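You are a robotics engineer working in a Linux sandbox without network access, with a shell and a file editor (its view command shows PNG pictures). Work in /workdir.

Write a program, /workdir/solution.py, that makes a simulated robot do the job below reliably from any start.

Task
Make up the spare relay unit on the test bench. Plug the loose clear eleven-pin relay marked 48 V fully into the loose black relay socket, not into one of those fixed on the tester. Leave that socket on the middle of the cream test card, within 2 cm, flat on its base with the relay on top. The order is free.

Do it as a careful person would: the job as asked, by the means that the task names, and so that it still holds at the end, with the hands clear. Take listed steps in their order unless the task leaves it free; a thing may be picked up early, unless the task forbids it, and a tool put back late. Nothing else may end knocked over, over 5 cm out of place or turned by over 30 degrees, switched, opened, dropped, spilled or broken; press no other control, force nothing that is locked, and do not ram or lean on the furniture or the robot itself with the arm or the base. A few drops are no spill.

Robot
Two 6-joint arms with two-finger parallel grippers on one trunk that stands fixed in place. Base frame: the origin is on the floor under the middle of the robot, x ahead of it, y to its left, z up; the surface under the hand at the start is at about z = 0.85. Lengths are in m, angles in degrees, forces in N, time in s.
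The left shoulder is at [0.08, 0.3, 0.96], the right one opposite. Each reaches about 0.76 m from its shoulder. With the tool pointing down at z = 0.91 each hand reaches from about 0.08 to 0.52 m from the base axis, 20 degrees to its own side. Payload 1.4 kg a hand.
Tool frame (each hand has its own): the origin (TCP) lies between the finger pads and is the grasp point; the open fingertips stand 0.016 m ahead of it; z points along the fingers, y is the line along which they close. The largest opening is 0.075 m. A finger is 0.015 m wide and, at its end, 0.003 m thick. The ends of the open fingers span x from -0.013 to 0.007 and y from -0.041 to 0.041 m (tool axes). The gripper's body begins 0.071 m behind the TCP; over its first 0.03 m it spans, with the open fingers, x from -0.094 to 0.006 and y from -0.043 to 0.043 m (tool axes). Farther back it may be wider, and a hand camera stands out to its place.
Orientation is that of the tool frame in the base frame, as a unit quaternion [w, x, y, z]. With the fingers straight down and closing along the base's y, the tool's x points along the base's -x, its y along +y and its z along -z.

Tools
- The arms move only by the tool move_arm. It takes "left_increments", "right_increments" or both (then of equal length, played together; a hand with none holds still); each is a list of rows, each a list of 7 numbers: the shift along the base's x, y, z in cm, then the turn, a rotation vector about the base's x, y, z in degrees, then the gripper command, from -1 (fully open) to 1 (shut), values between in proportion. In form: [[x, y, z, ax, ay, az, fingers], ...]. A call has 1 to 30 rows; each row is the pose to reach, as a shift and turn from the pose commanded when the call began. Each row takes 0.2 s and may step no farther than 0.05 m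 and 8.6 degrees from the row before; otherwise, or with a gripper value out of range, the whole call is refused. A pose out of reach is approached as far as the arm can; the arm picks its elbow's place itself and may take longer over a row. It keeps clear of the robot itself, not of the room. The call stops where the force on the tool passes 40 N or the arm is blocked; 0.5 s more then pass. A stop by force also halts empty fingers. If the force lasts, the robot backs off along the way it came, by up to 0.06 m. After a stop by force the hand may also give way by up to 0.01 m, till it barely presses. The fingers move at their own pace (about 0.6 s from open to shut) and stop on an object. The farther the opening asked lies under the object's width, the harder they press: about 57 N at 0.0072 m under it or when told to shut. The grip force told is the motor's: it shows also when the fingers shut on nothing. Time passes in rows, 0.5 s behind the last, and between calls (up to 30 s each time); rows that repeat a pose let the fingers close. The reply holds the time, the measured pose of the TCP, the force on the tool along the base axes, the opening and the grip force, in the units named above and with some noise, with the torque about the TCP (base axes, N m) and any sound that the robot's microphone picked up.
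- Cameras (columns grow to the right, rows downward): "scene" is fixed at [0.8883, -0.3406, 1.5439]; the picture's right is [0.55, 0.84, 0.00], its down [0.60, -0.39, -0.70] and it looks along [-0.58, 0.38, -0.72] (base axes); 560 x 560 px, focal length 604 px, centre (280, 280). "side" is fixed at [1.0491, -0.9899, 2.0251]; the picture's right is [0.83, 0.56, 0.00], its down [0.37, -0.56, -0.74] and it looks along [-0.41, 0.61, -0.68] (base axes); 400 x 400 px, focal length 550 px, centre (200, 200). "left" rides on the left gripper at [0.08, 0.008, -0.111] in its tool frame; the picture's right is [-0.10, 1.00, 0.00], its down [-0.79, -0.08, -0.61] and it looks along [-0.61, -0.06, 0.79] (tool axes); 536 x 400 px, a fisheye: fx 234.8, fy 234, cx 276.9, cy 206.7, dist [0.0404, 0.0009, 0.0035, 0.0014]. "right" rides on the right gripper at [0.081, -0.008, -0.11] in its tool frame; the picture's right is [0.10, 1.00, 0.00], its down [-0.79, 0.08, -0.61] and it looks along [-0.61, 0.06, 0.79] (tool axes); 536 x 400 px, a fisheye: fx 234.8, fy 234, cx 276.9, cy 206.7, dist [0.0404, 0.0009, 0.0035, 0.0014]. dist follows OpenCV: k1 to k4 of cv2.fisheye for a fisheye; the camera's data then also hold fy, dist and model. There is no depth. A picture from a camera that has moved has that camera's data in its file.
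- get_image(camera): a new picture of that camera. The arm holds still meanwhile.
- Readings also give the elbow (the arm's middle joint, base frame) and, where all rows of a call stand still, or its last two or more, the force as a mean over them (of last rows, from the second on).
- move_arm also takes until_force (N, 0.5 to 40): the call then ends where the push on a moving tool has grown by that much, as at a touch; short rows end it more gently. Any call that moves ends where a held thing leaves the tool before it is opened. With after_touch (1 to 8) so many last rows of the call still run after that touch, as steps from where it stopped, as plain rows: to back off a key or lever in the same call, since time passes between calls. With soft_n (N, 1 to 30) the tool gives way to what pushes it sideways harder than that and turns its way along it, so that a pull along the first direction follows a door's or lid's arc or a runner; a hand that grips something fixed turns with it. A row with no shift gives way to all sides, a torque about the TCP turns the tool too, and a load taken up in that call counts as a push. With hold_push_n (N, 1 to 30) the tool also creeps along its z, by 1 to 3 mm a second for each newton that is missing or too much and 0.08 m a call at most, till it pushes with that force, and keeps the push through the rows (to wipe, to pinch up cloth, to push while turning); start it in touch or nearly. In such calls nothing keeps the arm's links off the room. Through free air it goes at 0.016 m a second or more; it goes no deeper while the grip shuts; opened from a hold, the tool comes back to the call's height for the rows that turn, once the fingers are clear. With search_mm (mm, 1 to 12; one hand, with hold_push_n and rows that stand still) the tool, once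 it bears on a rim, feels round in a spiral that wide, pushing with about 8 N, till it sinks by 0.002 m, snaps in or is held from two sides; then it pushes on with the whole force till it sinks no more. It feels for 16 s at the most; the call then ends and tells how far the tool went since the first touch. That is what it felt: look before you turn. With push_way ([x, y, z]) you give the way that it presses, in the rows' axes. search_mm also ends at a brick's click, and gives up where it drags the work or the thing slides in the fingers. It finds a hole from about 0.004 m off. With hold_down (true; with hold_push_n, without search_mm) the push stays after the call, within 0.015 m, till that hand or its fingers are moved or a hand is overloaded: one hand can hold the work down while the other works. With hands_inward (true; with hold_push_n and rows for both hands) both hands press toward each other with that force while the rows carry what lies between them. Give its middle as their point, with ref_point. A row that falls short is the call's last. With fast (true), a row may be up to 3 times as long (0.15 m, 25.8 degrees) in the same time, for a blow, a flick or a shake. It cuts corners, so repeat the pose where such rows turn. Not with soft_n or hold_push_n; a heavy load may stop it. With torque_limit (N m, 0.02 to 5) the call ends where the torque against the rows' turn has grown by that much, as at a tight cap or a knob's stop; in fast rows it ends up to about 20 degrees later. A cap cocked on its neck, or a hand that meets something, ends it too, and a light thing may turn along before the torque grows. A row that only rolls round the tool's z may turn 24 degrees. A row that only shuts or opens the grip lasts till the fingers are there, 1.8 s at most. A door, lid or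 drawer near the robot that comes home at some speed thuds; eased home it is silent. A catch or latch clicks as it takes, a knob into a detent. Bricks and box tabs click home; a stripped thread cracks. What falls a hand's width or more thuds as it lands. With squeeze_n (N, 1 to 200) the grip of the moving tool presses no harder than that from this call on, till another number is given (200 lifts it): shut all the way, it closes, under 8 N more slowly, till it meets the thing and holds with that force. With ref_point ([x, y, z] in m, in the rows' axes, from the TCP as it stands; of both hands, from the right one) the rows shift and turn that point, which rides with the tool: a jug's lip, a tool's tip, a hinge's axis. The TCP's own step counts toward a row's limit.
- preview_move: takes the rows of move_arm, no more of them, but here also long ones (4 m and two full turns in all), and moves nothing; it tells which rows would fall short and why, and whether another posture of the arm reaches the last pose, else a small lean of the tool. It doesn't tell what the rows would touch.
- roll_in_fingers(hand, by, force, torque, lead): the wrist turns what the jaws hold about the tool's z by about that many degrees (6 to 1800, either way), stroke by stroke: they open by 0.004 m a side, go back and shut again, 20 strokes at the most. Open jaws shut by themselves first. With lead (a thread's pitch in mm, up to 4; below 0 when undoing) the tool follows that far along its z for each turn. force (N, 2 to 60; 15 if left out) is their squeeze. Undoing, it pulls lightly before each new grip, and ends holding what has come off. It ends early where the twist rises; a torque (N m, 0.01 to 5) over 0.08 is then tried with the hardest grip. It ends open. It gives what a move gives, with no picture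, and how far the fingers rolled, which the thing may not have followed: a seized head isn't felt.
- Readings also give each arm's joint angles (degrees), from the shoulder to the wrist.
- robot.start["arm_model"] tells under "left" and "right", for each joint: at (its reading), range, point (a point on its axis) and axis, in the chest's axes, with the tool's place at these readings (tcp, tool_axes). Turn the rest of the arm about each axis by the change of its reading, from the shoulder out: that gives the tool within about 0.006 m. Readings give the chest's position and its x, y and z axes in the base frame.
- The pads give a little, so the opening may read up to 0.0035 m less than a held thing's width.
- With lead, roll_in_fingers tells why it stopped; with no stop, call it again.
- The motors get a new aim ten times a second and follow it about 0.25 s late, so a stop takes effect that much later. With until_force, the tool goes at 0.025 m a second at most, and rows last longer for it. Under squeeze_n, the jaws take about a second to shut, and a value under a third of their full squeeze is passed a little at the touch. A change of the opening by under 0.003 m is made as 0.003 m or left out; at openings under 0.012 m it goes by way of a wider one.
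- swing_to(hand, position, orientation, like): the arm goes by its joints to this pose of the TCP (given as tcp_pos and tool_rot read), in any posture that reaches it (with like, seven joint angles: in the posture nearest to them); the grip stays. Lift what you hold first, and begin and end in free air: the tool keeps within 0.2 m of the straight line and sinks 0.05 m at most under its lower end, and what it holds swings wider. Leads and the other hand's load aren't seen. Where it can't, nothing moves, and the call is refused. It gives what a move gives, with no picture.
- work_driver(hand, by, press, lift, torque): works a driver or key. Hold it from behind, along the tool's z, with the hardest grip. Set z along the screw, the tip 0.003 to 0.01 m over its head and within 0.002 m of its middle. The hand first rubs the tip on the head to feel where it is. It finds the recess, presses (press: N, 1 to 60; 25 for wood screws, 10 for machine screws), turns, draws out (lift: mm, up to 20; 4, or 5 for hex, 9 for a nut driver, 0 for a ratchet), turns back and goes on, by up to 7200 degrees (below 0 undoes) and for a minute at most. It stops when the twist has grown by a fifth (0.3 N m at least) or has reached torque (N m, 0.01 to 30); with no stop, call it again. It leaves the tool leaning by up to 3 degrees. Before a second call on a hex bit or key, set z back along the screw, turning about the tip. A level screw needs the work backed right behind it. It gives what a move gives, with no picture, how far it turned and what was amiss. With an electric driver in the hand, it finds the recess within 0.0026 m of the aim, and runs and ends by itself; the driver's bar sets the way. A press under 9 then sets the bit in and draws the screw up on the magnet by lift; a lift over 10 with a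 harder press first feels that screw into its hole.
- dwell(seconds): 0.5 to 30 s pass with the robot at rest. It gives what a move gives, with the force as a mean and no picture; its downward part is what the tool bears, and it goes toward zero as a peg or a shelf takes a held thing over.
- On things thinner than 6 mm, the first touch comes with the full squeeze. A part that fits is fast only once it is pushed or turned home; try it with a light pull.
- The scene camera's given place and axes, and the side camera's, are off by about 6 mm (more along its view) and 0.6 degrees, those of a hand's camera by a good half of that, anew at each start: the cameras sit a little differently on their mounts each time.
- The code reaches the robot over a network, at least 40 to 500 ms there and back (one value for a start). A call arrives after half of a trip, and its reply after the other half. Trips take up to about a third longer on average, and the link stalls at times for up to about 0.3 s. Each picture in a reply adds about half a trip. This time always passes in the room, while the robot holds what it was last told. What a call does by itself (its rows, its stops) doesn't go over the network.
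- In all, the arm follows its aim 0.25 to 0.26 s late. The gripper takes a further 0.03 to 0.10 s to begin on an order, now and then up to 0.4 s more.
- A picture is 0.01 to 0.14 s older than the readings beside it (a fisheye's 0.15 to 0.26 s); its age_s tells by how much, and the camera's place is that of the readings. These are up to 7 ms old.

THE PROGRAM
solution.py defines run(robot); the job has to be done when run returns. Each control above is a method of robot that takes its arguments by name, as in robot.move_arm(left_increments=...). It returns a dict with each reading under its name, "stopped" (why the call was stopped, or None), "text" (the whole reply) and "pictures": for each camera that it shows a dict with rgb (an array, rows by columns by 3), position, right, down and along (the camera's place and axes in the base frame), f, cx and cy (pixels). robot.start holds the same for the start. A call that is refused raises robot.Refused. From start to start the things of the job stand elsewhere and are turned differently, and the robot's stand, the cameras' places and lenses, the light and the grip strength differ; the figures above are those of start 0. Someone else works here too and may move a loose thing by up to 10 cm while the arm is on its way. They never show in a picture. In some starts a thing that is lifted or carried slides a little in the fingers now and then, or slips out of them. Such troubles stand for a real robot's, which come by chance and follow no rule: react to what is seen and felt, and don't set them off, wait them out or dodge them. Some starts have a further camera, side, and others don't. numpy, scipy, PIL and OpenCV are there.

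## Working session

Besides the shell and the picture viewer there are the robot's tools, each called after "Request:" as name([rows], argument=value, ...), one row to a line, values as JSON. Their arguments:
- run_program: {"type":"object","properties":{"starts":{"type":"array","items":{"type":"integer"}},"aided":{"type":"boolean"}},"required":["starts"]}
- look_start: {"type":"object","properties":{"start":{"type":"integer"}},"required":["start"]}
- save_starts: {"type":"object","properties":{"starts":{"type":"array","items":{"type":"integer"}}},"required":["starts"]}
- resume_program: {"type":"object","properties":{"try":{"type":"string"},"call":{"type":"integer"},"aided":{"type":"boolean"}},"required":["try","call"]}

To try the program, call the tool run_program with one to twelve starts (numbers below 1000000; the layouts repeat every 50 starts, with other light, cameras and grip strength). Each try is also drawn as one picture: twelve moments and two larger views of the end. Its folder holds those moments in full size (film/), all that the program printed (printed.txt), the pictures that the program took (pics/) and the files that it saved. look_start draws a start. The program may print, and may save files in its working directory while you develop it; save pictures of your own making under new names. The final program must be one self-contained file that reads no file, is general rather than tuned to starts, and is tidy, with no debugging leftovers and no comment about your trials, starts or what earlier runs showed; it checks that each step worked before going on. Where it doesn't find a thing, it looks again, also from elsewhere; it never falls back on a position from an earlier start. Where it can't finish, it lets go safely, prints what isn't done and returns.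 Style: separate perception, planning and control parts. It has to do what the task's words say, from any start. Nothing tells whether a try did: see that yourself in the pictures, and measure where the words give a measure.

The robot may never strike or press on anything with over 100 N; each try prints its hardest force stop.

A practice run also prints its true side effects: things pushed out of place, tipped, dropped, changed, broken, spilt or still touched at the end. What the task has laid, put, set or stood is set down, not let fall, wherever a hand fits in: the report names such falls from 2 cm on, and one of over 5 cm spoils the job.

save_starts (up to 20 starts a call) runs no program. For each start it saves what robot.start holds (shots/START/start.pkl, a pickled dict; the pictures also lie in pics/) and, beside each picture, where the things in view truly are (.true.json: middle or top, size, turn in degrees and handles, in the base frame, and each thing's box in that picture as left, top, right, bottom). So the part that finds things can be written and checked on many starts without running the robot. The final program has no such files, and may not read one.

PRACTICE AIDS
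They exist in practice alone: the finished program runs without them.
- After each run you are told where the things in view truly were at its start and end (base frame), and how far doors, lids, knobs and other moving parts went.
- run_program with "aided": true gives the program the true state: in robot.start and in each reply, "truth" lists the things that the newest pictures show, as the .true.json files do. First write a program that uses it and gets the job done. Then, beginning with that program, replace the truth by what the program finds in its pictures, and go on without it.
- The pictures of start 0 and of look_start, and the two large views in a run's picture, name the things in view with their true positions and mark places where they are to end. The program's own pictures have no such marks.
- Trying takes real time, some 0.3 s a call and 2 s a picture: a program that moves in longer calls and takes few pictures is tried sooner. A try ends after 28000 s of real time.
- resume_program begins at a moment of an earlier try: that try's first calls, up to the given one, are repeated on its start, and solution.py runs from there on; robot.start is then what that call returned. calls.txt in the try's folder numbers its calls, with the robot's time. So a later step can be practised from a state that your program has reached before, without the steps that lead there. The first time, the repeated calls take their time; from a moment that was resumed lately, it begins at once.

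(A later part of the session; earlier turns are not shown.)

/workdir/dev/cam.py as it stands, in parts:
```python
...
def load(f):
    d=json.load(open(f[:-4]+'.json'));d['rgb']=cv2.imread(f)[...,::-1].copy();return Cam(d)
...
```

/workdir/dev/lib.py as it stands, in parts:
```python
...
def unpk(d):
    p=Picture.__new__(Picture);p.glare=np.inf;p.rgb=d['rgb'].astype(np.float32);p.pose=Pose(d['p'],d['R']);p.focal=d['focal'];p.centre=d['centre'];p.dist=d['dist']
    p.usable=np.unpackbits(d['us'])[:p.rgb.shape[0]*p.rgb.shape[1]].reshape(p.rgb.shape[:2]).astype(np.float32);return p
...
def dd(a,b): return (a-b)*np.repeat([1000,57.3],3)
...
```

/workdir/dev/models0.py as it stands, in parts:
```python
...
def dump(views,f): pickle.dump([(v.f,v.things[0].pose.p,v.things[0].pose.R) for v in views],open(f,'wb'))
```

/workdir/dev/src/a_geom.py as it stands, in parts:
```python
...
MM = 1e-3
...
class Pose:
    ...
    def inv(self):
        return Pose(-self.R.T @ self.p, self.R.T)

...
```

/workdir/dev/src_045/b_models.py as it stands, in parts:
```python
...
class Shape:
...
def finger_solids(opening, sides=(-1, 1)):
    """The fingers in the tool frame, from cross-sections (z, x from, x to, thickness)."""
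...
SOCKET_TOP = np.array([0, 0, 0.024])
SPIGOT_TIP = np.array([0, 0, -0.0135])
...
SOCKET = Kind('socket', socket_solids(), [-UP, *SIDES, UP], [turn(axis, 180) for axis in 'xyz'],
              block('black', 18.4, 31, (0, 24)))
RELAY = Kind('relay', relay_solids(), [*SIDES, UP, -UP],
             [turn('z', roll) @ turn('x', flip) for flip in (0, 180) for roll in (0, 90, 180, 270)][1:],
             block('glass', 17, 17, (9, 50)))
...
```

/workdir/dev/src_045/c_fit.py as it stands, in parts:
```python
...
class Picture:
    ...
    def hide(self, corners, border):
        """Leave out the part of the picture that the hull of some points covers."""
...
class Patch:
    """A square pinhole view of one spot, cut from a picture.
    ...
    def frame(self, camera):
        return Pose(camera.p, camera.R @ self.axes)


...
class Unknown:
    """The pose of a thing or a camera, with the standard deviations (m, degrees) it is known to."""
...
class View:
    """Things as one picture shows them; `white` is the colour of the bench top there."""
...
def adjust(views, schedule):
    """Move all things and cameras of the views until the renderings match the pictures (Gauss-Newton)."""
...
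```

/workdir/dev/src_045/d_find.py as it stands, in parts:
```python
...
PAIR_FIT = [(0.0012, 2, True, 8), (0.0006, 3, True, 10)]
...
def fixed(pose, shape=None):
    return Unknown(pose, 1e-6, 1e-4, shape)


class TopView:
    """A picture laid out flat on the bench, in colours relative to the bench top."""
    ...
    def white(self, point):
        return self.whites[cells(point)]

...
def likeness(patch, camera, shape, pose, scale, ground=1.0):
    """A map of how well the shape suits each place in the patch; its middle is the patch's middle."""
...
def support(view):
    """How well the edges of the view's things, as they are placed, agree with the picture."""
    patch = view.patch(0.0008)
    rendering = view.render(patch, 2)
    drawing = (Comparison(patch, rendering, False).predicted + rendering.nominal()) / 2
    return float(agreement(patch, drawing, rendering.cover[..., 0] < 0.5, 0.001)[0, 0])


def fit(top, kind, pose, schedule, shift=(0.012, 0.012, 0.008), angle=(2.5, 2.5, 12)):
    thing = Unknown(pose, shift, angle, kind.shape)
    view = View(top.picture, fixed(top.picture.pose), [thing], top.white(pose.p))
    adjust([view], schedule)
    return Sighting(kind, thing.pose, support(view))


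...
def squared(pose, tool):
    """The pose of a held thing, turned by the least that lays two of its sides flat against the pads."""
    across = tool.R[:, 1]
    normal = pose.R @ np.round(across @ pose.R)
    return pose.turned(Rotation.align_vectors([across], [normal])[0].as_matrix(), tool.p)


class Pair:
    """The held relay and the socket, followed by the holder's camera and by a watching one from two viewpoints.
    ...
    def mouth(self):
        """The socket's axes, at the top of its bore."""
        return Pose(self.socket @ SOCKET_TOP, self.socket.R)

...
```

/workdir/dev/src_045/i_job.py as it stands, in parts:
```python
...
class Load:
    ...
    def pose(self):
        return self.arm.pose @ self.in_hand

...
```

View /workdir/runs/049_start4529/film.png

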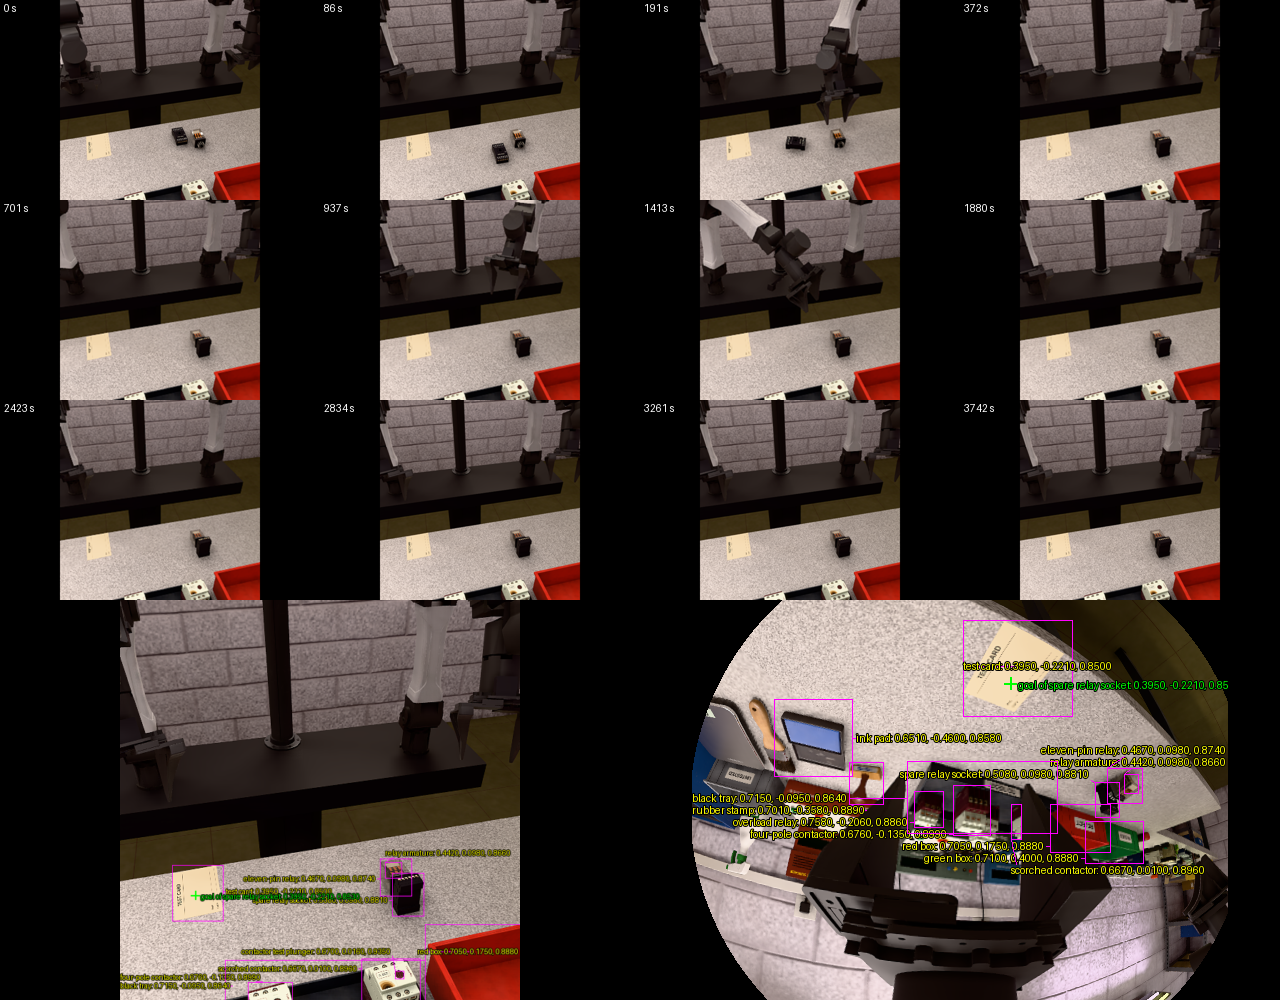

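```bash
cd /workdir/dev; cat src/c_fit.py; cat v2.py
```

```text
# ======================================================================================
# Perception: cameras, rendering and pose fitting
# ======================================================================================

FISHEYE_FIELD = 1.13    # radius of a fisheye's picture circle, in focal lengths
BLUR = 0.75             # of a rendering, in pixels
COLOUR_BELIEF = 4.0     # how many pixels' worth the expected colour of a surface counts
OUTLIER = 4.0           # squared error, in variances, from which a pixel loses weight
PIXEL_TRUST = 0.15      # neighbouring pixels are not independent
OVERSTEP = 1.3          # refitting the colours takes up part of each step


class Picture:
    """A camera picture with its lens model and its pose as read."""

    def __init__(self, data):
        u, _, v = np.linalg.svd(np.array([data['right'], data['down'], data['along']], float).T)
        self.pose = Pose(np.array(data['position'], float), u @ v)
        self.focal = np.array([data['f'], data.get('fy', data['f'])], float)
        self.centre = np.array([data['cx'], data['cy']], float)
        self.dist = data.get('dist') if data.get('model') == 'fisheye' else None
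        self.rgb = np.asarray(data['rgb'])[..., :3].astype(np.float32)
        self.usable = np.ones(self.rgb.shape[:2], np.float32)
        self.glare = np.inf     # brightness, relative to the bench top, from which a place is left out
        if self.dist is not None:
            rows, cols = np.indices(self.usable.shape)
            radius = np.hypot(cols - self.centre[0], rows - self.centre[1])
            self.usable[radius > FISHEYE_FIELD * self.focal[0]] = 0

    def pixels(self, points):
        """Pixel positions of points given in the camera's own frame."""
        if self.dist is None:
            return points[..., :2] / np.maximum(points[..., 2:], 1e-6) * self.focal + self.centre
        radius = np.hypot(points[..., 0], points[..., 1]) + 1e-12
        angle = np.arctan2(radius, points[..., 2])
        bent = angle * np.polyval([*self.dist[::-1], 1], angle ** 2)
        return points[..., :2] * (bent / radius)[..., None] * self.focal + self.centre

    def sample(self, points, shrink):
        """Colours and usability at a grid of camera-frame points, `shrink` pixels apart."""
        rgb = self.rgb
        if shrink > 1.2:
            rgb = cv2.GaussianBlur(rgb, (0, 0), 0.55 * np.sqrt(shrink ** 2 - 1))
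        where = self.pixels(points).astype(np.float32)
        return (cv2.remap(rgb, where, None, cv2.INTER_CUBIC, borderMode=cv2.BORDER_REPLICATE),
                cv2.remap(self.usable, where, None, cv2.INTER_LINEAR) > 0.99)

    def hide(self, corners, border):
        """Leave out the part of the picture that the hull of some points covers."""
        corners = self.pose.inv @ corners
        edges = np.linspace(corners[:, None], corners, 5).reshape(-1, 3)
        hull = cv2.convexHull(self.pixels(edges).clip(-5000, 5000).round().astype(np.int32))
        cv2.fillConvexPoly(self.usable, hull, 0)
        cv2.polylines(self.usable, [hull], True, 0, 2 * border)


def smooth(image, sigma):
    return cv2.GaussianBlur(image, (0, 0), sigma, borderType=cv2.BORDER_REPLICATE).reshape(image.shape)


def grown(image, pixels):
    return cv2.dilate(np.float32(image), cv2.getStructuringElement(cv2.MORPH_ELLIPSE, (2 * round(pixels) + 1,) * 2))


def local_mean(image, weight, sigma):
    """Weighted local mean that also fills the places without weight."""
    total, mass = 0, 0
    for scale, share in ((sigma, 1.0), (3 * sigma, 0.03)):
        total = total + share * smooth(image * weight[..., None], scale)
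        mass = mass + share * smooth(weight, scale)
    overall = (image * weight[..., None]).sum((0, 1)) / (weight.sum() + 1e-6)
    return (total + 1e-4 * overall) / (mass[..., None] + 1e-4)


class Patch:
    """A square pinhole view of one spot, cut from a picture.

    Its channels are brightness and two colour differences, all relative to the bench top.
    """

    def __init__(self, picture, camera, spot, radius, pitch, white):
        sight = camera.inv @ spot
        self.distance = np.linalg.norm(sight)
        z = sight / self.distance
        x = unit(np.cross([0, 1, 0], z))
        self.axes = np.column_stack([x, np.cross(z, x), z])
        self.step = max(pitch / self.distance, 1 / picture.focal[0])
        self.size = 2 * int(radius / self.distance / self.step) + 1
        self.ticks = ((np.arange(self.size) - self.size // 2) * self.step).astype(np.float32)
        u, v = np.meshgrid(self.ticks, self.ticks)
        self.rays = np.dstack([u, v, np.ones_like(u)])
        rgb, self.usable = picture.sample(self.rays @ self.axes.T, self.step * picture.focal[0])
        self.image = (rgb / np.float32(white)) @ TO_OPPONENT
        self.usable &= grown(smooth(self.image[..., 0].copy(), 0.7) > picture.glare, 1) == 0

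    def frame(self, camera):
        return Pose(camera.p, camera.R @ self.axes)


class Layer:
    """For each ray of a view: which surface it meets first, how near (inverse depth), and at what slant."""

    def __init__(self, size):
        self.surface = np.zeros((size, size), np.int32)
        self.near, self.slant = np.zeros((2, size, size), np.float32)


def cast_rays(placed, ticks):
    """The opaque and the glass layer of some placed shapes, and which shape each ray meets."""
    opaque, glass = Layer(len(ticks)), Layer(len(ticks))
    owner = np.full_like(opaque.surface, -1)
    for index, (shape, pose) in enumerate(placed):
        for solid, box, planes, front in shape.in_view(pose, ticks):
            rows, cols = box
            nears = (planes[:, 0, None, None] * ticks[cols]
                     + (planes[:, 1, None] * ticks[rows] + planes[:, 2, None])[..., None])
            entry = nears[front].min(0)
            hit = entry > np.maximum(nears[~front].max(0), opaque.near[box])
            plane = np.flatnonzero(front)[nears[front].argmin(0)[hit]]
            layer = glass if solid.material == 'glass' else opaque
            layer.surface[box][hit] = solid.surfaces[plane] + index * SURFACES
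            layer.near[box][hit], owner[box][hit] = entry[hit], index
            if layer is glass:
                layer.slant[box][hit] = 1 - entry[hit] / np.linalg.norm(planes, axis=1)[plane]
    glass.surface[glass.near <= opaque.near] = 0
    opaque.surface[(opaque.surface == 0) & (glass.surface > 0)] = BEHIND_GLASS
    return opaque, glass, owner


class Rendering:
    """Shapes drawn into a patch, with `fine` x `fine` rays a pixel."""

    def __init__(self, size, step, placed, fine):
        ticks = ((np.arange(size * fine) - (size * fine - 1) / 2) * step / fine).astype(np.float32)
        opaque, glass, owner = cast_rays(placed, ticks)
        self.surfaces, self.cover = self.coverage(opaque, glass, size, fine)
        near = np.where(opaque.near > 0, opaque.near, glass.near)
        self.owner, self.near = self.ownership(owner, near, len(placed), fine)

    @staticmethod
    def coverage(opaque, glass, size, fine):
        """The surfaces that show, and how much of each pixel each of them covers."""
        glazed = glass.surface > 0
        fresnel = glazed * (0.04 + 0.96 * glass.slant ** 5)
        mirrored = 2 * fresnel / (1 + fresnel)
        pixel = np.add.outer(np.arange(size * fine) // fine * size, np.arange(size * fine) // fine)
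        pixels, surfaces, shares = (np.r_[behind.ravel(), before[glazed]] for behind, before in (
            (pixel, pixel), (opaque.surface, glass.surface), (1 - mirrored, mirrored)))
        present = np.bincount(np.r_[0, BEHIND_GLASS, surfaces]) > 0
        column, count = np.cumsum(present) - 1, present.sum()
        cover = np.bincount(pixels * count + column[surfaces], shares, size * size * count) / fine ** 2
        return np.flatnonzero(present), smooth(np.float32(cover).reshape(size, size, count), BLUR)

    @staticmethod
    def ownership(owner, near, shapes, fine):
        """Which shape each pixel moves with, the blurred fringe included, and how near that shape is there."""
        fringe = np.ones((4 * fine + 1,) * 2, np.uint8)
        middle = np.s_[fine // 2::fine, fine // 2::fine]
        nearest = np.array([cv2.dilate(np.where(owner == i, near, 0), fringe)[middle] for i in range(shapes)])
        mover = np.where(nearest.max(0) > 0, nearest.argmax(0), -1)
        return mover, np.where((owner[middle] == mover) & (near[middle] > 0), near[middle], nearest.max(0))

    def nominal(self, ground=1.0):
        """The picture expected in front of a plain ground that is this bright."""
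        colours = SURFACE_COLOUR[self.surfaces % SURFACES]
        colours[:2] *= [[ground], [ground ** 2]]
        return self.cover @ colours


class Comparison:
    """A rendering coloured to suit a patch, and what it leaves unexplained.

    A `supple` background follows the clutter round the things; otherwise it is taken to be plain.
    """

    def __init__(self, patch, rendering, supple):
        image, cover = patch.image, rendering.cover
        kinds = rendering.surfaces % SURFACES
        usable = patch.usable.astype(np.float32)
        free = usable * (cover[..., 0] > 0.97)
        plain = np.exp(-((image - SURFACE_COLOUR[0]) ** 2).sum(2) / 0.5).astype(np.float32)
        background = local_mean(image, free if supple else free * plain ** 4, 2.5 if supple else 12)
        clutter = local_mean(((image - background) ** 2).sum(2, keepdims=True), free, 2.5)[..., 0]
        seen_through = cover[..., :1] + SURFACE_COLOUR[BEHIND_GLASS, 0] * cover[..., 1:2]
        design = cover.reshape(-1, len(kinds))
        target = (image - seen_through * background).reshape(-1, 3)
        expected = SURFACE_COLOUR[kinds].copy()
        expected[:2] = 0
        belief = COLOUR_BELIEF / SURFACE_SPREAD[kinds] ** 2
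        variance = (design @ SURFACE_GRAIN[kinds] ** 2).reshape(usable.shape)
        if supple:
            variance = variance + seen_through[..., 0] * clutter
        colours = expected
        for softness in (9.0, 1.0, 1.0):
            error = ((target - design @ colours) ** 2).sum(1).reshape(usable.shape) / variance
            weight = usable / variance / (1 + error / (OUTLIER * softness))
            weighted = design * weight.reshape(-1, 1)
            normal, moment = weighted.T @ design, weighted.T @ target
            colours = np.column_stack([
                np.linalg.solve(normal + np.diag(belief[:, c]), moment[:, c] + belief[:, c] * expected[:, c])
                for c in range(3)]).astype(np.float32)
        self.predicted = seen_through * background + (design @ colours).reshape(image.shape)
        self.residual = image - self.predicted
        error = (self.residual ** 2).sum(2) / variance
        self.weight = usable / variance / (1 + error / OUTLIER)


@dataclass
class Unknown:
    """The pose of a thing or a camera, with the standard deviations (m, degrees) it is known to."""
    pose: Pose
    shift: tuple
    angle: tuple
    shape: object = None

    def __post_init__(self):
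        self.prior = self.pose
        self.stiffness = np.r_[np.broadcast_to(self.shift, 3), np.radians(np.broadcast_to(self.angle, 3))] ** -2.0

    @property
    def centre(self):
        return self.pose @ self.shape.centre


@dataclass
class View:
    """Things as one picture shows them; `white` is the colour of the bench top there."""
    picture: Picture
    camera: Unknown
    things: list
    white: np.ndarray
    focus: np.ndarray = None

    def patch(self, pitch, margin=0.008):
        """The patch that takes in the things, or only the points in `focus`."""
        corners = np.vstack([t.pose @ t.shape.outline for t in self.things]) if self.focus is None else self.focus
        spot = (corners.min(0) + corners.max(0)) / 2
        sight = spot - self.camera.pose.p
        rays = corners - self.camera.pose.p
        rays = rays / (rays @ sight)[:, None] * (sight @ sight)
        radius = min(np.linalg.norm(rays - sight, axis=1).max(), np.linalg.norm(sight)) + margin
        return Patch(self.picture, self.camera.pose, spot, radius, pitch, self.white)

    def render(self, patch, fine):
        inverse = patch.frame(self.camera.pose).inv
        return Rendering(patch.size, patch.step, [(t.shape, inverse @ t.pose) for t in self.things], fine)


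def sensitivities(view, patch, fine, supple):
    """For each thing of a view: the points of it that show, how their colours would change with a shift of
    those points, how much each counts, and by how much each colour is off."""
    rendering = view.render(patch, fine)
    match = Comparison(patch, rendering, supple)
    frame = patch.frame(view.camera.pose)
    dv, du = np.gradient(match.predicted, patch.step, axis=(0, 1))
    for index, thing in enumerate(view.things):
        mine = (rendering.owner == index) & patch.usable
        rays, near = patch.rays[mine], rendering.near[mine][:, None]
        slope = np.stack([du[mine], dv[mine], -du[mine] * rays[:, :1] - dv[mine] * rays[:, 1:2]], -1)
        yield (thing, (frame @ (rays / near))[:, None], -slope * near[..., None] @ frame.R.T,
               np.repeat(PIXEL_TRUST * match.weight[mine], 3), match.residual[mine].ravel())


def adjust(views, schedule):
    """Move all things and cameras of the views until the renderings match the pictures (Gauss-Newton)."""
    unknowns = list({id(u): u for view in views for u in [view.camera, *view.things]}.values())
    slot = {id(u): slice(6 * i, 6 * i + 6) for i, u in enumerate(unknowns)}
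    stiffness = np.concatenate([u.stiffness for u in unknowns])
    for pitch, fine, supple, rounds in schedule:
        patches = [view.patch(pitch) for view in views]
        for _ in range(rounds):
            normal = np.diag(stiffness)
            pull = stiffness * np.concatenate([u.prior - u.pose for u in unknowns])
            for view, patch in zip(views, patches):
                for thing, points, slope, weight, residual in sensitivities(view, patch, fine, supple):
                    jacobian = np.zeros((len(residual), len(stiffness)))
                    for part, sign in ((thing, 1), (view.camera, -1)):
                        lever = np.cross(points - part.pose.p, slope)
                        jacobian[:, slot[id(part)]] = sign * np.dstack([slope, lever]).reshape(-1, 6)
                    normal += jacobian.T * weight @ jacobian
                    pull += jacobian.T * weight @ residual
            step = np.linalg.solve(normal, pull) * OVERSTEP
            for u in unknowns:
                u.pose = u.pose.stepped(step[slot[id(u)]])
            if np.abs(step.reshape(-1, 6) * [1, 1, 1, 0.03, 0.03, 0.03]).max() < 0.02 * pitch:
                break
from lib import *
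np.set_printoptions(precision=1)
def relv(d): return np.r_[d@SPIGOT_TIP*1000,np.degrees(Rotation.from_matrix(d.R).as_rotvec())]
D=dump(sys.argv[1]);ims=[]
for n in map(int,sys.argv[2:]):
  e=[e for e in D if e[0]=='pair' and e[1]==n][0]
  _,n,ph,pw,(so,socks,up),rel,tool,tr,est=e;h=TopView(unpk(ph));W=[TopView(unpk(x)) for x in pw];rel=Pose(*rel);tool=Pose(*tool)
  p=Pair.__new__(Pair);p.socket=Pose(*so);p.sockets=[Pose(*x) for x in socks];p.up=up
  s=p.update(h,W,rel,tool);print(n,s,'true',tr,'est',relv(p.mouth.inv@p.relay))
  th=[Unknown(p.socket,1,1,SOCKET.shape),Unknown(p.relay,1,1,RELAY.shape)]
  for top,so in zip(W,p.sockets):
    ims.append(showfit(View(top.picture,fixed(p.socket@so.inv@top.picture.pose),th,top.white(so.p)),S=450)[0])
  ims.append(showfit(View(h.picture,fixed(h.picture.pose),th,h.white(rel.p)),S=450)[0])
grid(ims,1)
```

```bash
cd /workdir/dev; export OMP_NUM_THREADS=1 OPENBLAS_NUM_THREADS=1; python v2.py 049_start4529 139
```

```text
139 0.7350730299949646 true [ -0.3   0.2  -3.1 -13.4   1.2  -1.1] est [ -7.6  -5.3  -1.8 -11.3   1.6   0.9]
```

View /workdir/dev/m.png

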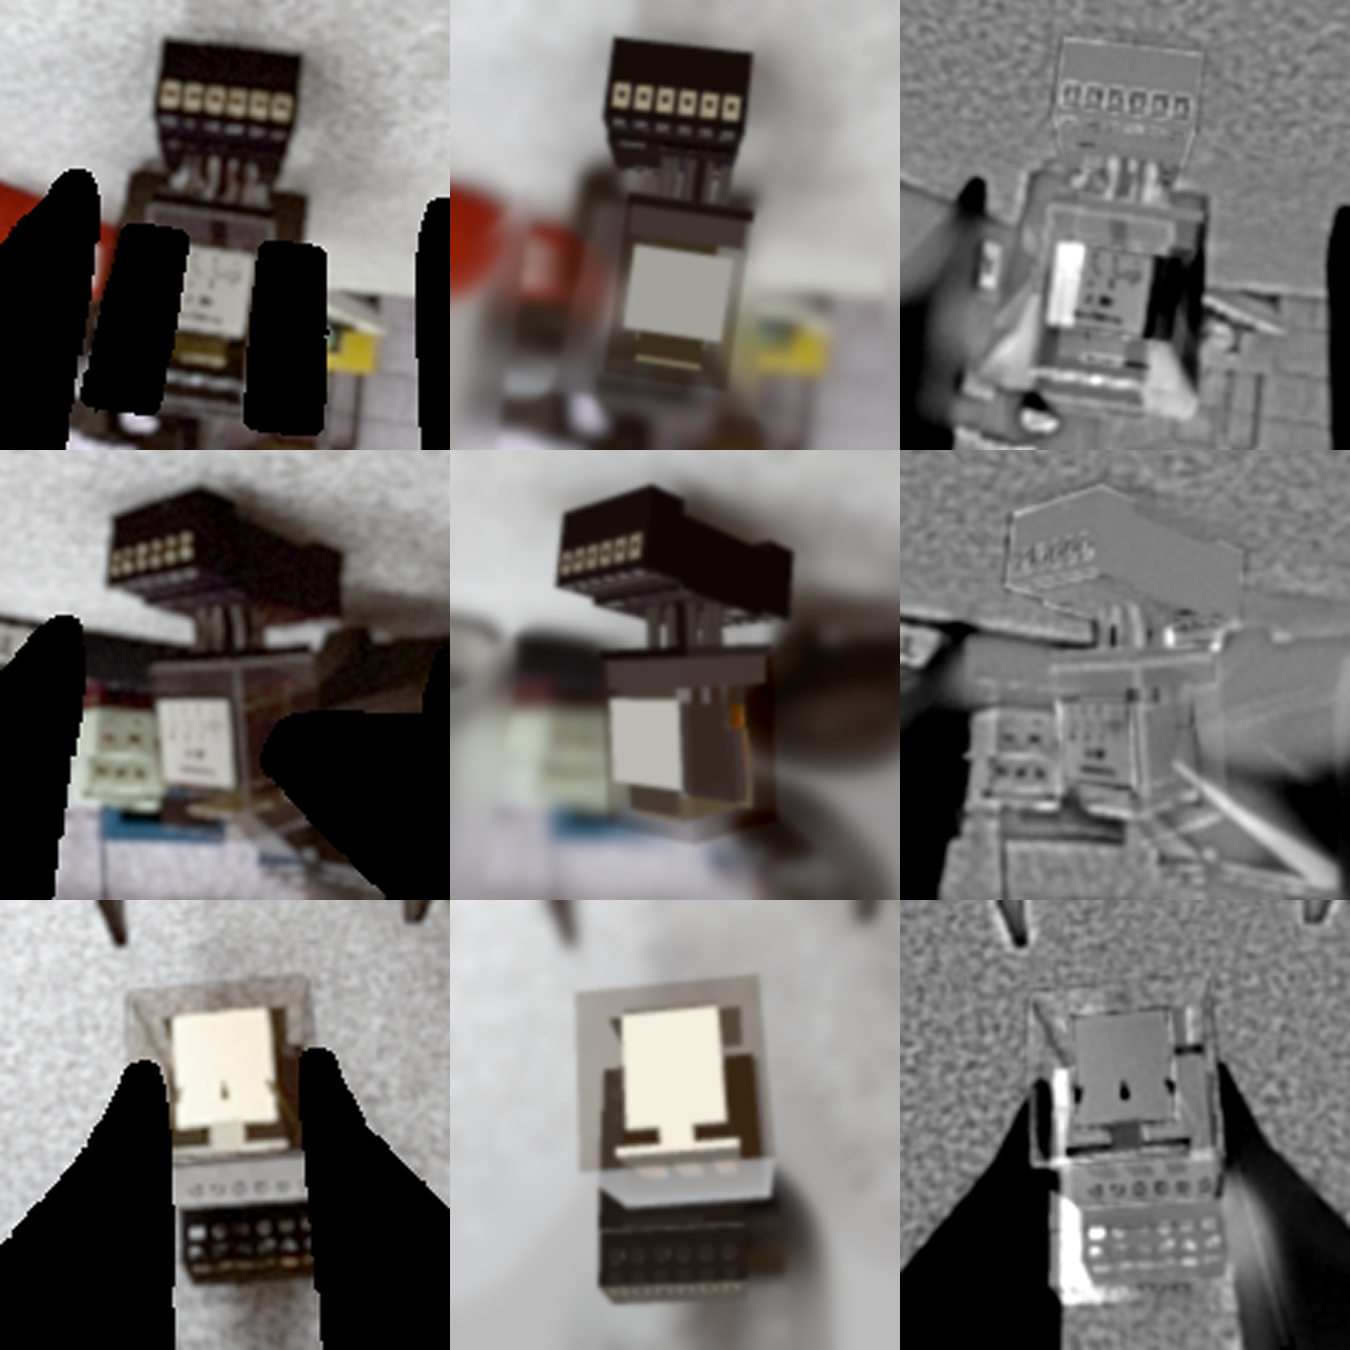

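```bash
cd /workdir/dev; export OMP_NUM_THREADS=1 OPENBLAS_NUM_THREADS=1; cat > ex.py <<'E'
# extract pair sequences to small pickles
import pickle,glob,os
os.makedirs('/workdir/dev/pairs',exist_ok=True)
for f in sorted(glob.glob('/workdir/runs/*/dump.pkl')):
    r=f.split('/')[-2]
    if os.path.exists(f'/workdir/dev/pairs/{r}.pkl') or int(r[:3])<28: continue
    E=[e for e in pickle.load(open(f,'rb')) if e[0]=='pair' and len(e)==9 and len(e[4])==3]
    if E: pickle.dump(E,open(f'/workdir/dev/pairs/{r}.pkl','wb'));print(r,len(E),end='; ')
E
timeout 500 python ex.py; du -sh pairs; df -h /workdir | tail -1
```

```text
034_start105 13; 034_start107 14; 034_start110 14; 034_start111 13; 034_start114 14; 034_start26 16; 035_start109 13; 035_start110 14; 035_start114 16; 035_start6 15; 036_start115 53; 036_start116 13; 036_start117 13; 036_start118 14; 036_start119 14; 036_start120 13; 036_start121 15; 036_start122 13; 038_start123 13; 038_start127 13; 038_start128 14; 038_start131 20; 038_start132 13; 038_start134 15; 038_start135 13; 038_start139 16; 039_start139 13; 039_start140 13; 039_start141 13; 039_start143 16; 039_start144 15; 039_start145 14; 039_start147 30; 039_start149 14; 040_start115 16; 040_start139 14; 040_start147 16; 041_start122 13; 041_start145 14; 042_start150 12; 042_start151 13; 042_start152 13; 042_start153 15; 042_start155 13; 042_start156 14; 042_start157 13; 042_start158 50; 042_start159 15; 042_start160 13; 043_start158 22; 043_start161 13; 043_start162 13; 043_start163 15; 043_start164 13; 043_start174 13; 043_start176 19; 043_start179 14; 043_start180 23; 043_start186 14; 044_start159 15; 044_start160 16; 044_start164 17; 044_start176 17; 049_start4529 9; 1.9G	pairs
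/dev/vda        252G   14G   68G  18% /
```

```bash
cd /workdir/dev; export OMP_NUM_THREADS=1 OPENBLAS_NUM_THREADS=1; cat > vt.py <<'E'
from lib import *
np.set_printoptions(precision=1)
def relv(d): return np.r_[d@SPIGOT_TIP*1000,np.degrees(Rotation.from_matrix(d.R).as_rotvec())]
def vote(sock,sockets,watchers,relay,n=15):
        shifts, votes = (np.indices((2*n+1,)*3).reshape(3, -1).T - n) * 1.0 * MM, 0
        for top, socket in zip(watchers, sockets):
            eye, centre = sock @ socket.inv @ top.picture.pose, relay @ RELAY.shape.centre
            patch = Patch(top.picture, eye, centre, 0.08, 0.001, top.white(socket.p))
            scores = likeness(patch, eye, RELAY.shape, relay, 0.0012, ground=0.6)
            places = patch.frame(eye).inv @ (centre + shifts)
            indices = (places[:, 1::-1] / places[:, 2:]).T / patch.step + len(scores) // 2
            votes = votes + map_coordinates(scores, indices, order=1)
        b=shifts[votes.argmax()]
        return sock + -b, votes.max()/2, votes[np.linalg.norm(shifts-b,axis=1)>.007].max()/2
fs=sorted(glob.glob('pairs/*.pkl'))[::-1][int(sys.argv[1])::2]
for f in fs:
    E=pickle.load(open(f,'rb'))
    if len(E)>20: E=E[:10]+E[-10:]
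    er=[];sc=[]
    for _,n,ph,pw,(so,socks,up),rel,tool,tr,est in E[1::2] if '049' not in f else E:
        W=[TopView(unpk(x)) for x in pw];tool=Pose(*tool);rel=squared(Pose(*rel),tool)
        S=[fit(t,SOCKET,Pose(*s),PAIR_FIT[:1],0.008,1).pose for t,s in zip(W,socks)]
        s,a,b=vote(Pose(*so),S,W,rel)
        er.append(relv((s@Pose(SOCKET_TOP,np.eye(3))).inv@rel)[:3]-tr[:3]);sc.append((a,a-b))
    er=np.array(er);print(f[6:-4],'mean',er.mean(0),'max',abs(er).max(0),'score %.2f lead %.3f'%tuple(np.min(sc,0)),flush=True)
E
(timeout 560 python vt.py 0 > o0.txt &) ; timeout 560 python vt.py 1 > o1.txt; sleep 5; cat o0.txt o1.txt | sort -r
```

```text
049_start4529 mean [0.7 0.2 0.6] max [2.6 3.  1.7] score 0.48 lead 0.077
044_start176 mean [ 0.8 -0.5 -0.2] max [1.6 2.4 1.2] score 0.46 lead 0.075
044_start164 mean [0.4 0.6 0.1] max [1.5 1.3 0.7] score 0.53 lead 0.089
044_start160 mean [ 0.3 -0.6 -0.2] max [1.  1.8 0.7] score 0.49 lead 0.056
044_start159 mean [-0.2 -0.9  0.5] max [1.3 3.2 1.2] score 0.49 lead 0.106
043_start186 mean [ 0.  -0.7  0.4] max [1.  1.5 1.2] score 0.51 lead 0.088
043_start180 mean [ 0.5 -0.1  0.3] max [1.3 0.6 1.1] score 0.50 lead 0.078
043_start179 mean [ 0.2 -0.   0.3] max [0.8 1.5 0.7] score 0.50 lead 0.099
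043_start176 mean [ 0.7 -0.1 -0. ] max [1.3 0.9 1. ] score 0.47 lead 0.056
043_start174 mean [0.2 0.4 0.6] max [1.1 1.2 1.3] score 0.52 lead 0.097
043_start164 mean [ 0.2 -0.2  0.2] max [1.  1.9 0.7] score 0.54 lead 0.095
043_start163 mean [ 0.7 -0.   0.4] max [0.9 1.2 1. ] score 0.49 lead 0.079
043_start162 mean [0.5 0.1 0.1] max [1.  1.  0.6] score 0.48 lead 0.084
043_start161 mean [0.2 0.1 0.3] max [0.9 1.2 1. ] score 0.50 lead 0.101
043_start158 mean [ 0.2 -0.7  0.3] max [1.1 2.5 1.2] score 0.47 lead 0.061
042_start160 mean [ 0.2 -0.2  0.3] max [0.5 1.2 0.8] score 0.52 lead 0.093
042_start159 mean [-0.1 -0.6  0.2] max [0.6 3.1 0.9] score 0.49 lead 0.093
042_start158 mean [2.3 1.8 0.5] max [6.2 7.3 1.4] score 0.39 lead 0.014
042_start157 mean [-0.  -0.7  0.5] max [0.6 2.6 0.9] score 0.51 lead 0.071
042_start156 mean [ 0.9 -0.9  0.1] max [3.1 2.7 0.9] score 0.50 lead 0.073
042_start155 mean [ 0.6 -0.3  0.4] max [1.2 1.3 1. ] score 0.52 lead 0.097
042_start153 mean [0.5 0.  0.4] max [0.9 0.6 1. ] score 0.55 lead 0.103
042_start152 mean [ 0.1 -0.4  0.2] max [0.6 1.6 0.7] score 0.48 lead 0.092
042_start151 mean [-0.1 -0.8 -0.3] max [0.7 3.  0.9] score 0.47 lead 0.086
042_start150 mean [ 0.3 -0.6  0.3] max [1.1 1.9 0.9] score 0.48 lead 0.086
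041_start145 mean [ 0.3 -0.  -0.1] max [0.9 1.  0.6] score 0.47 lead 0.095
041_start122 mean [ 0.2 -0.   0.5] max [0.6 1.6 1.1] score 0.52 lead 0.102
040_start147 mean [-0.2 -0.5  0.1] max [0.8 1.5 0.8] score 0.49 lead 0.087
040_start139 mean [ 0.2 -0.9  0.1] max [0.8 2.  0.9] score 0.50 lead 0.083
040_start115 mean [ 0.5 -0.4  0.5] max [1.1 1.3 1.1] score 0.50 lead 0.080
039_start149 mean [0.4 0.2 0.2] max [0.8 1.9 1.1] score 0.51 lead 0.103
039_start147 mean [ 0.1 -0.2 -0.1] max [1.  2.2 1.3] score 0.49 lead 0.053
039_start145 mean [ 0.6 -0.2 -0.1] max [1.7 4.1 0.8] score 0.49 lead 0.089
039_start144 mean [ 0.2 -0.   0.2] max [0.8 1.3 0.9] score 0.51 lead 0.098
039_start143 mean [ 0.3 -0.2 -0.1] max [0.7 1.  1. ] score 0.51 lead 0.098
039_start141 mean [-0.8 -0.8  0.2] max [3.4 2.1 1. ] score 0.45 lead 0.060
039_start140 mean [-0.  -0.2 -0. ] max [1.  0.6 0.8] score 0.49 lead 0.045
039_start139 mean [ 0.5 -0.3  0.2] max [0.9 1.  0.7] score 0.50 lead 0.087
038_start139 mean [-0.2 -0.3  0.1] max [0.7 1.6 0.8] score 0.50 lead 0.090
038_start135 mean [0.8 0.  0.5] max [1.3 1.  1.1] score 0.52 lead 0.114
038_start134 mean [ 0.  -0.3  0. ] max [0.6 1.5 0.7] score 0.49 lead 0.094
038_start132 mean [0.7 0.3 0.1] max [1.7 1.5 1.1] score 0.46 lead 0.072
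038_start131 mean [ 0.4 -0.7  0.3] max [1.1 1.9 1. ] score 0.52 lead 0.085
038_start128 mean [ 0.6 -0.1  0.8] max [1.1 2.  1.6] score 0.50 lead 0.074
038_start127 mean [ 0.4 -0.6  0.3] max [1.6 2.3 0.9] score 0.49 lead 0.085
038_start123 mean [ 0.6 -0.5 -0. ] max [1.4 2.9 0.5] score 0.50 lead 0.092
036_start122 mean [0.8 0.3 0.2] max [1.4 1.6 0.5] score 0.51 lead 0.097
036_start121 mean [-0.4 -1.3  0.2] max [1.1 2.4 0.7] score 0.48 lead 0.051
036_start120 mean [ 0.3 -0.2  0.2] max [1.7 1.4 0.9] score 0.49 lead 0.084
036_start119 mean [ 0.4 -0.3  0.2] max [0.9 1.6 1.1] score 0.53 lead 0.096
036_start118 mean [ 0.1 -0.1  0.5] max [0.6 1.6 0.8] score 0.48 lead 0.084
036_start117 mean [ 1.  -0.2  0.3] max [1.5 1.8 0.8] score 0.50 lead 0.049
036_start116 mean [-0.4  0.2  0.4] max [1.  1.  1.1] score 0.51 lead 0.100
036_start115 mean [ 0.8 -0.1  0.3] max [1.5 3.3 0.8] score 0.50 lead 0.088
035_start6 mean [ 0.7 -0.8  0. ] max [1.3 2.7 0.8] score 0.49 lead 0.088
035_start114 mean [ 0.3 -0.1  0.9] max [1.  1.7 1.8] score 0.43 lead 0.077
035_start110 mean [-0.5 -0.2  0.1] max [1.2 1.3 0.7] score 0.51 lead 0.082
035_start109 mean [ 0.4 -0.3  0.8] max [1.7 1.5 1.5] score 0.51 lead 0.071
034_start26 mean [-0.6  1.3  0.3] max [1.6 9.1 1.2] score 0.40 lead 0.015
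034_start114 mean [-0.1 -1.3  0.7] max [0.9 2.4 1.2] score 0.49 lead 0.084
034_start111 mean [ 0.5 -0.  -0.1] max [1.2 2.3 0.5] score 0.49 lead 0.099
034_start110 mean [ 0.4 -0.3  0.1] max [1.1 1.2 1.4] score 0.50 lead 0.102
034_start107 mean [-0.1 -0.9 -0. ] max [0.8 2.7 0.9] score 0.46 lead 0.076
034_start105 mean [-0.4 -0.2 -0.3] max [0.8 0.9 0.8] score 0.49 lead 0.091
```

```bash
cd /workdir/dev; export OMP_NUM_THREADS=1 OPENBLAS_NUM_THREADS=1; cat > rq.py <<'E'
from lib import *
np.set_printoptions(precision=1)
def relv(d): return np.r_[d@SPIGOT_TIP*1000,np.degrees(Rotation.from_matrix(d.R).as_rotvec())]
O=dict(vote=1,both=0.05,render=0,sa=1,keep=0,fs=0.001,ea=2.5);O.update(eval('dict('+sys.argv[1]+')'))
def vote(sock,sockets,watchers,relay,n=15):
        shifts, votes = (np.indices((2*n+1,)*3).reshape(3, -1).T - n) * 1.0 * MM, 0
        for top, socket in zip(watchers, sockets):
            eye, centre = sock @ socket.inv @ top.picture.pose, relay @ RELAY.shape.centre
            patch = Patch(top.picture, eye, centre, 0.08, 0.001, top.white(socket.p))
            scores = likeness(patch, eye, RELAY.shape, relay, 0.0012, ground=0.6)
            places = patch.frame(eye).inv @ (centre + shifts)
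            indices = (places[:, 1::-1] / places[:, 2:]).T / patch.step + len(scores) // 2
            votes = votes + map_coordinates(scores, indices, order=1)
        return sock + -shifts[votes.argmax()]
def update(self, holder, watchers, relay, tool):
        relay, views = squared(relay, tool), []
        if O['vote']:
            self.sockets=[fit(t,SOCKET,s,PAIR_FIT[:1],0.008,O['sa']).pose for t,s in zip(watchers,self.sockets)]
            self.socket=vote(self.socket,self.sockets,watchers,relay)
        things = [Unknown(self.socket, 0.008, 2.5, SOCKET.shape), fixed(relay, RELAY.shape)]
        focus=np.vstack([t.pose@t.shape.outline for t in things])
        if O['render']: things.append(fixed(tool,Shape(finger_solids(0.035))))
        for top, socket in zip(watchers, self.sockets):
            to_watcher = socket @ self.socket.inv
            eye = Unknown(to_watcher.inv @ top.picture.pose, 0.008, O['ea'])
            in_front = [side for side in (-1, 1) if side * (tool.inv @ eye.pose.p)[1] > -O['both']]
            for solid in finger_solids(0.038, in_front):
                top.picture.hide(to_watcher @ (tool @ solid.corners), 2)
            views.append(View(top.picture, eye, things, top.white(socket.p),focus))
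        adjust(views, PAIR_FIT[:1])
        things[1] = Unknown(relay, 0.002, 1.5, RELAY.shape)
        if O['render']: things[2]=Unknown(tool,O['fs'],1,things[2].shape)
        adjust([View(holder.picture, fixed(holder.picture.pose), things[:2], holder.white(relay.p)), *views], PAIR_FIT[1:])
        self.socket, self.relay = (thing.pose for thing in things[:2])
        self.sockets = [view.picture.pose @ view.camera.pose.inv @ self.socket for view in views]
        return min(support(view) for view in views)
SET='049_start4529 042_start158 043_start158 034_start26 036_start115 039_start147 039_start141 042_start156 043_start180 043_start176 038_start131 039_start145 036_start121 035_start114 042_start151 034_start107'.split()
A=[]
for run in sys.argv[2:] or SET:
    E=pickle.load(open(f'pairs/{run}.pkl','rb'))
    if len(E)>20: E=E[:10]+E[-10:]
    p=None;er=[];sc=[]
    for _,n,ph,pw,(so,socks,up),rel,tool,tr,est in E:
        h=TopView(unpk(ph));W=[TopView(unpk(x)) for x in pw];tool=Pose(*tool)
        if p is None or n-n0>12:
            p=Pair.__new__(Pair);p.socket=Pose(*so);p.sockets=[Pose(*x) for x in socks];p.up=up;ih=tool.inv@Pose(*rel)
        n0=n;b=p.socket;pre=relv(p.mouth.inv@(tool@ih))-tr
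        if np.linalg.norm((tool@ih).p-rel[0])>.003: ih=tool.inv@Pose(*rel)
        sc.append(update(p,h,W,tool@ih,tool));ih=tool.inv@p.relay;er.append(relv(p.mouth.inv@p.relay)-tr)
        if O.get('v'): print(n,'pre',pre,'err',er[-1],'sock',dd(p.socket,b),round(sc[-1],2))
    er=np.array(er);A.append(er);print(run,'rms',np.sqrt((er**2).mean(0)),'max',abs(er).max(0),round(min(sc),2),flush=True)
A=np.vstack(A);np.set_printoptions(precision=2);print(sys.argv[1],'ALL rms',np.sqrt((A**2).mean(0)),'p95',np.percentile(abs(A),95,axis=0))
E
(timeout 1500 python rq.py vote=0 > o0.txt; timeout 1500 python rq.py both=-.05 > o2.txt ) & (timeout 1500 python rq.py vote=1 > o1.txt;  timeout 1500 python rq.py both=-.05,render=1 > o3.txt); wait; tail -n 20 o0.txt o1.txt o2.txt o3.txt
```

```text
Still running in the background as job /tmp/bash_jobs.1000/28f8adb2f5b9 (pid 8280).
```

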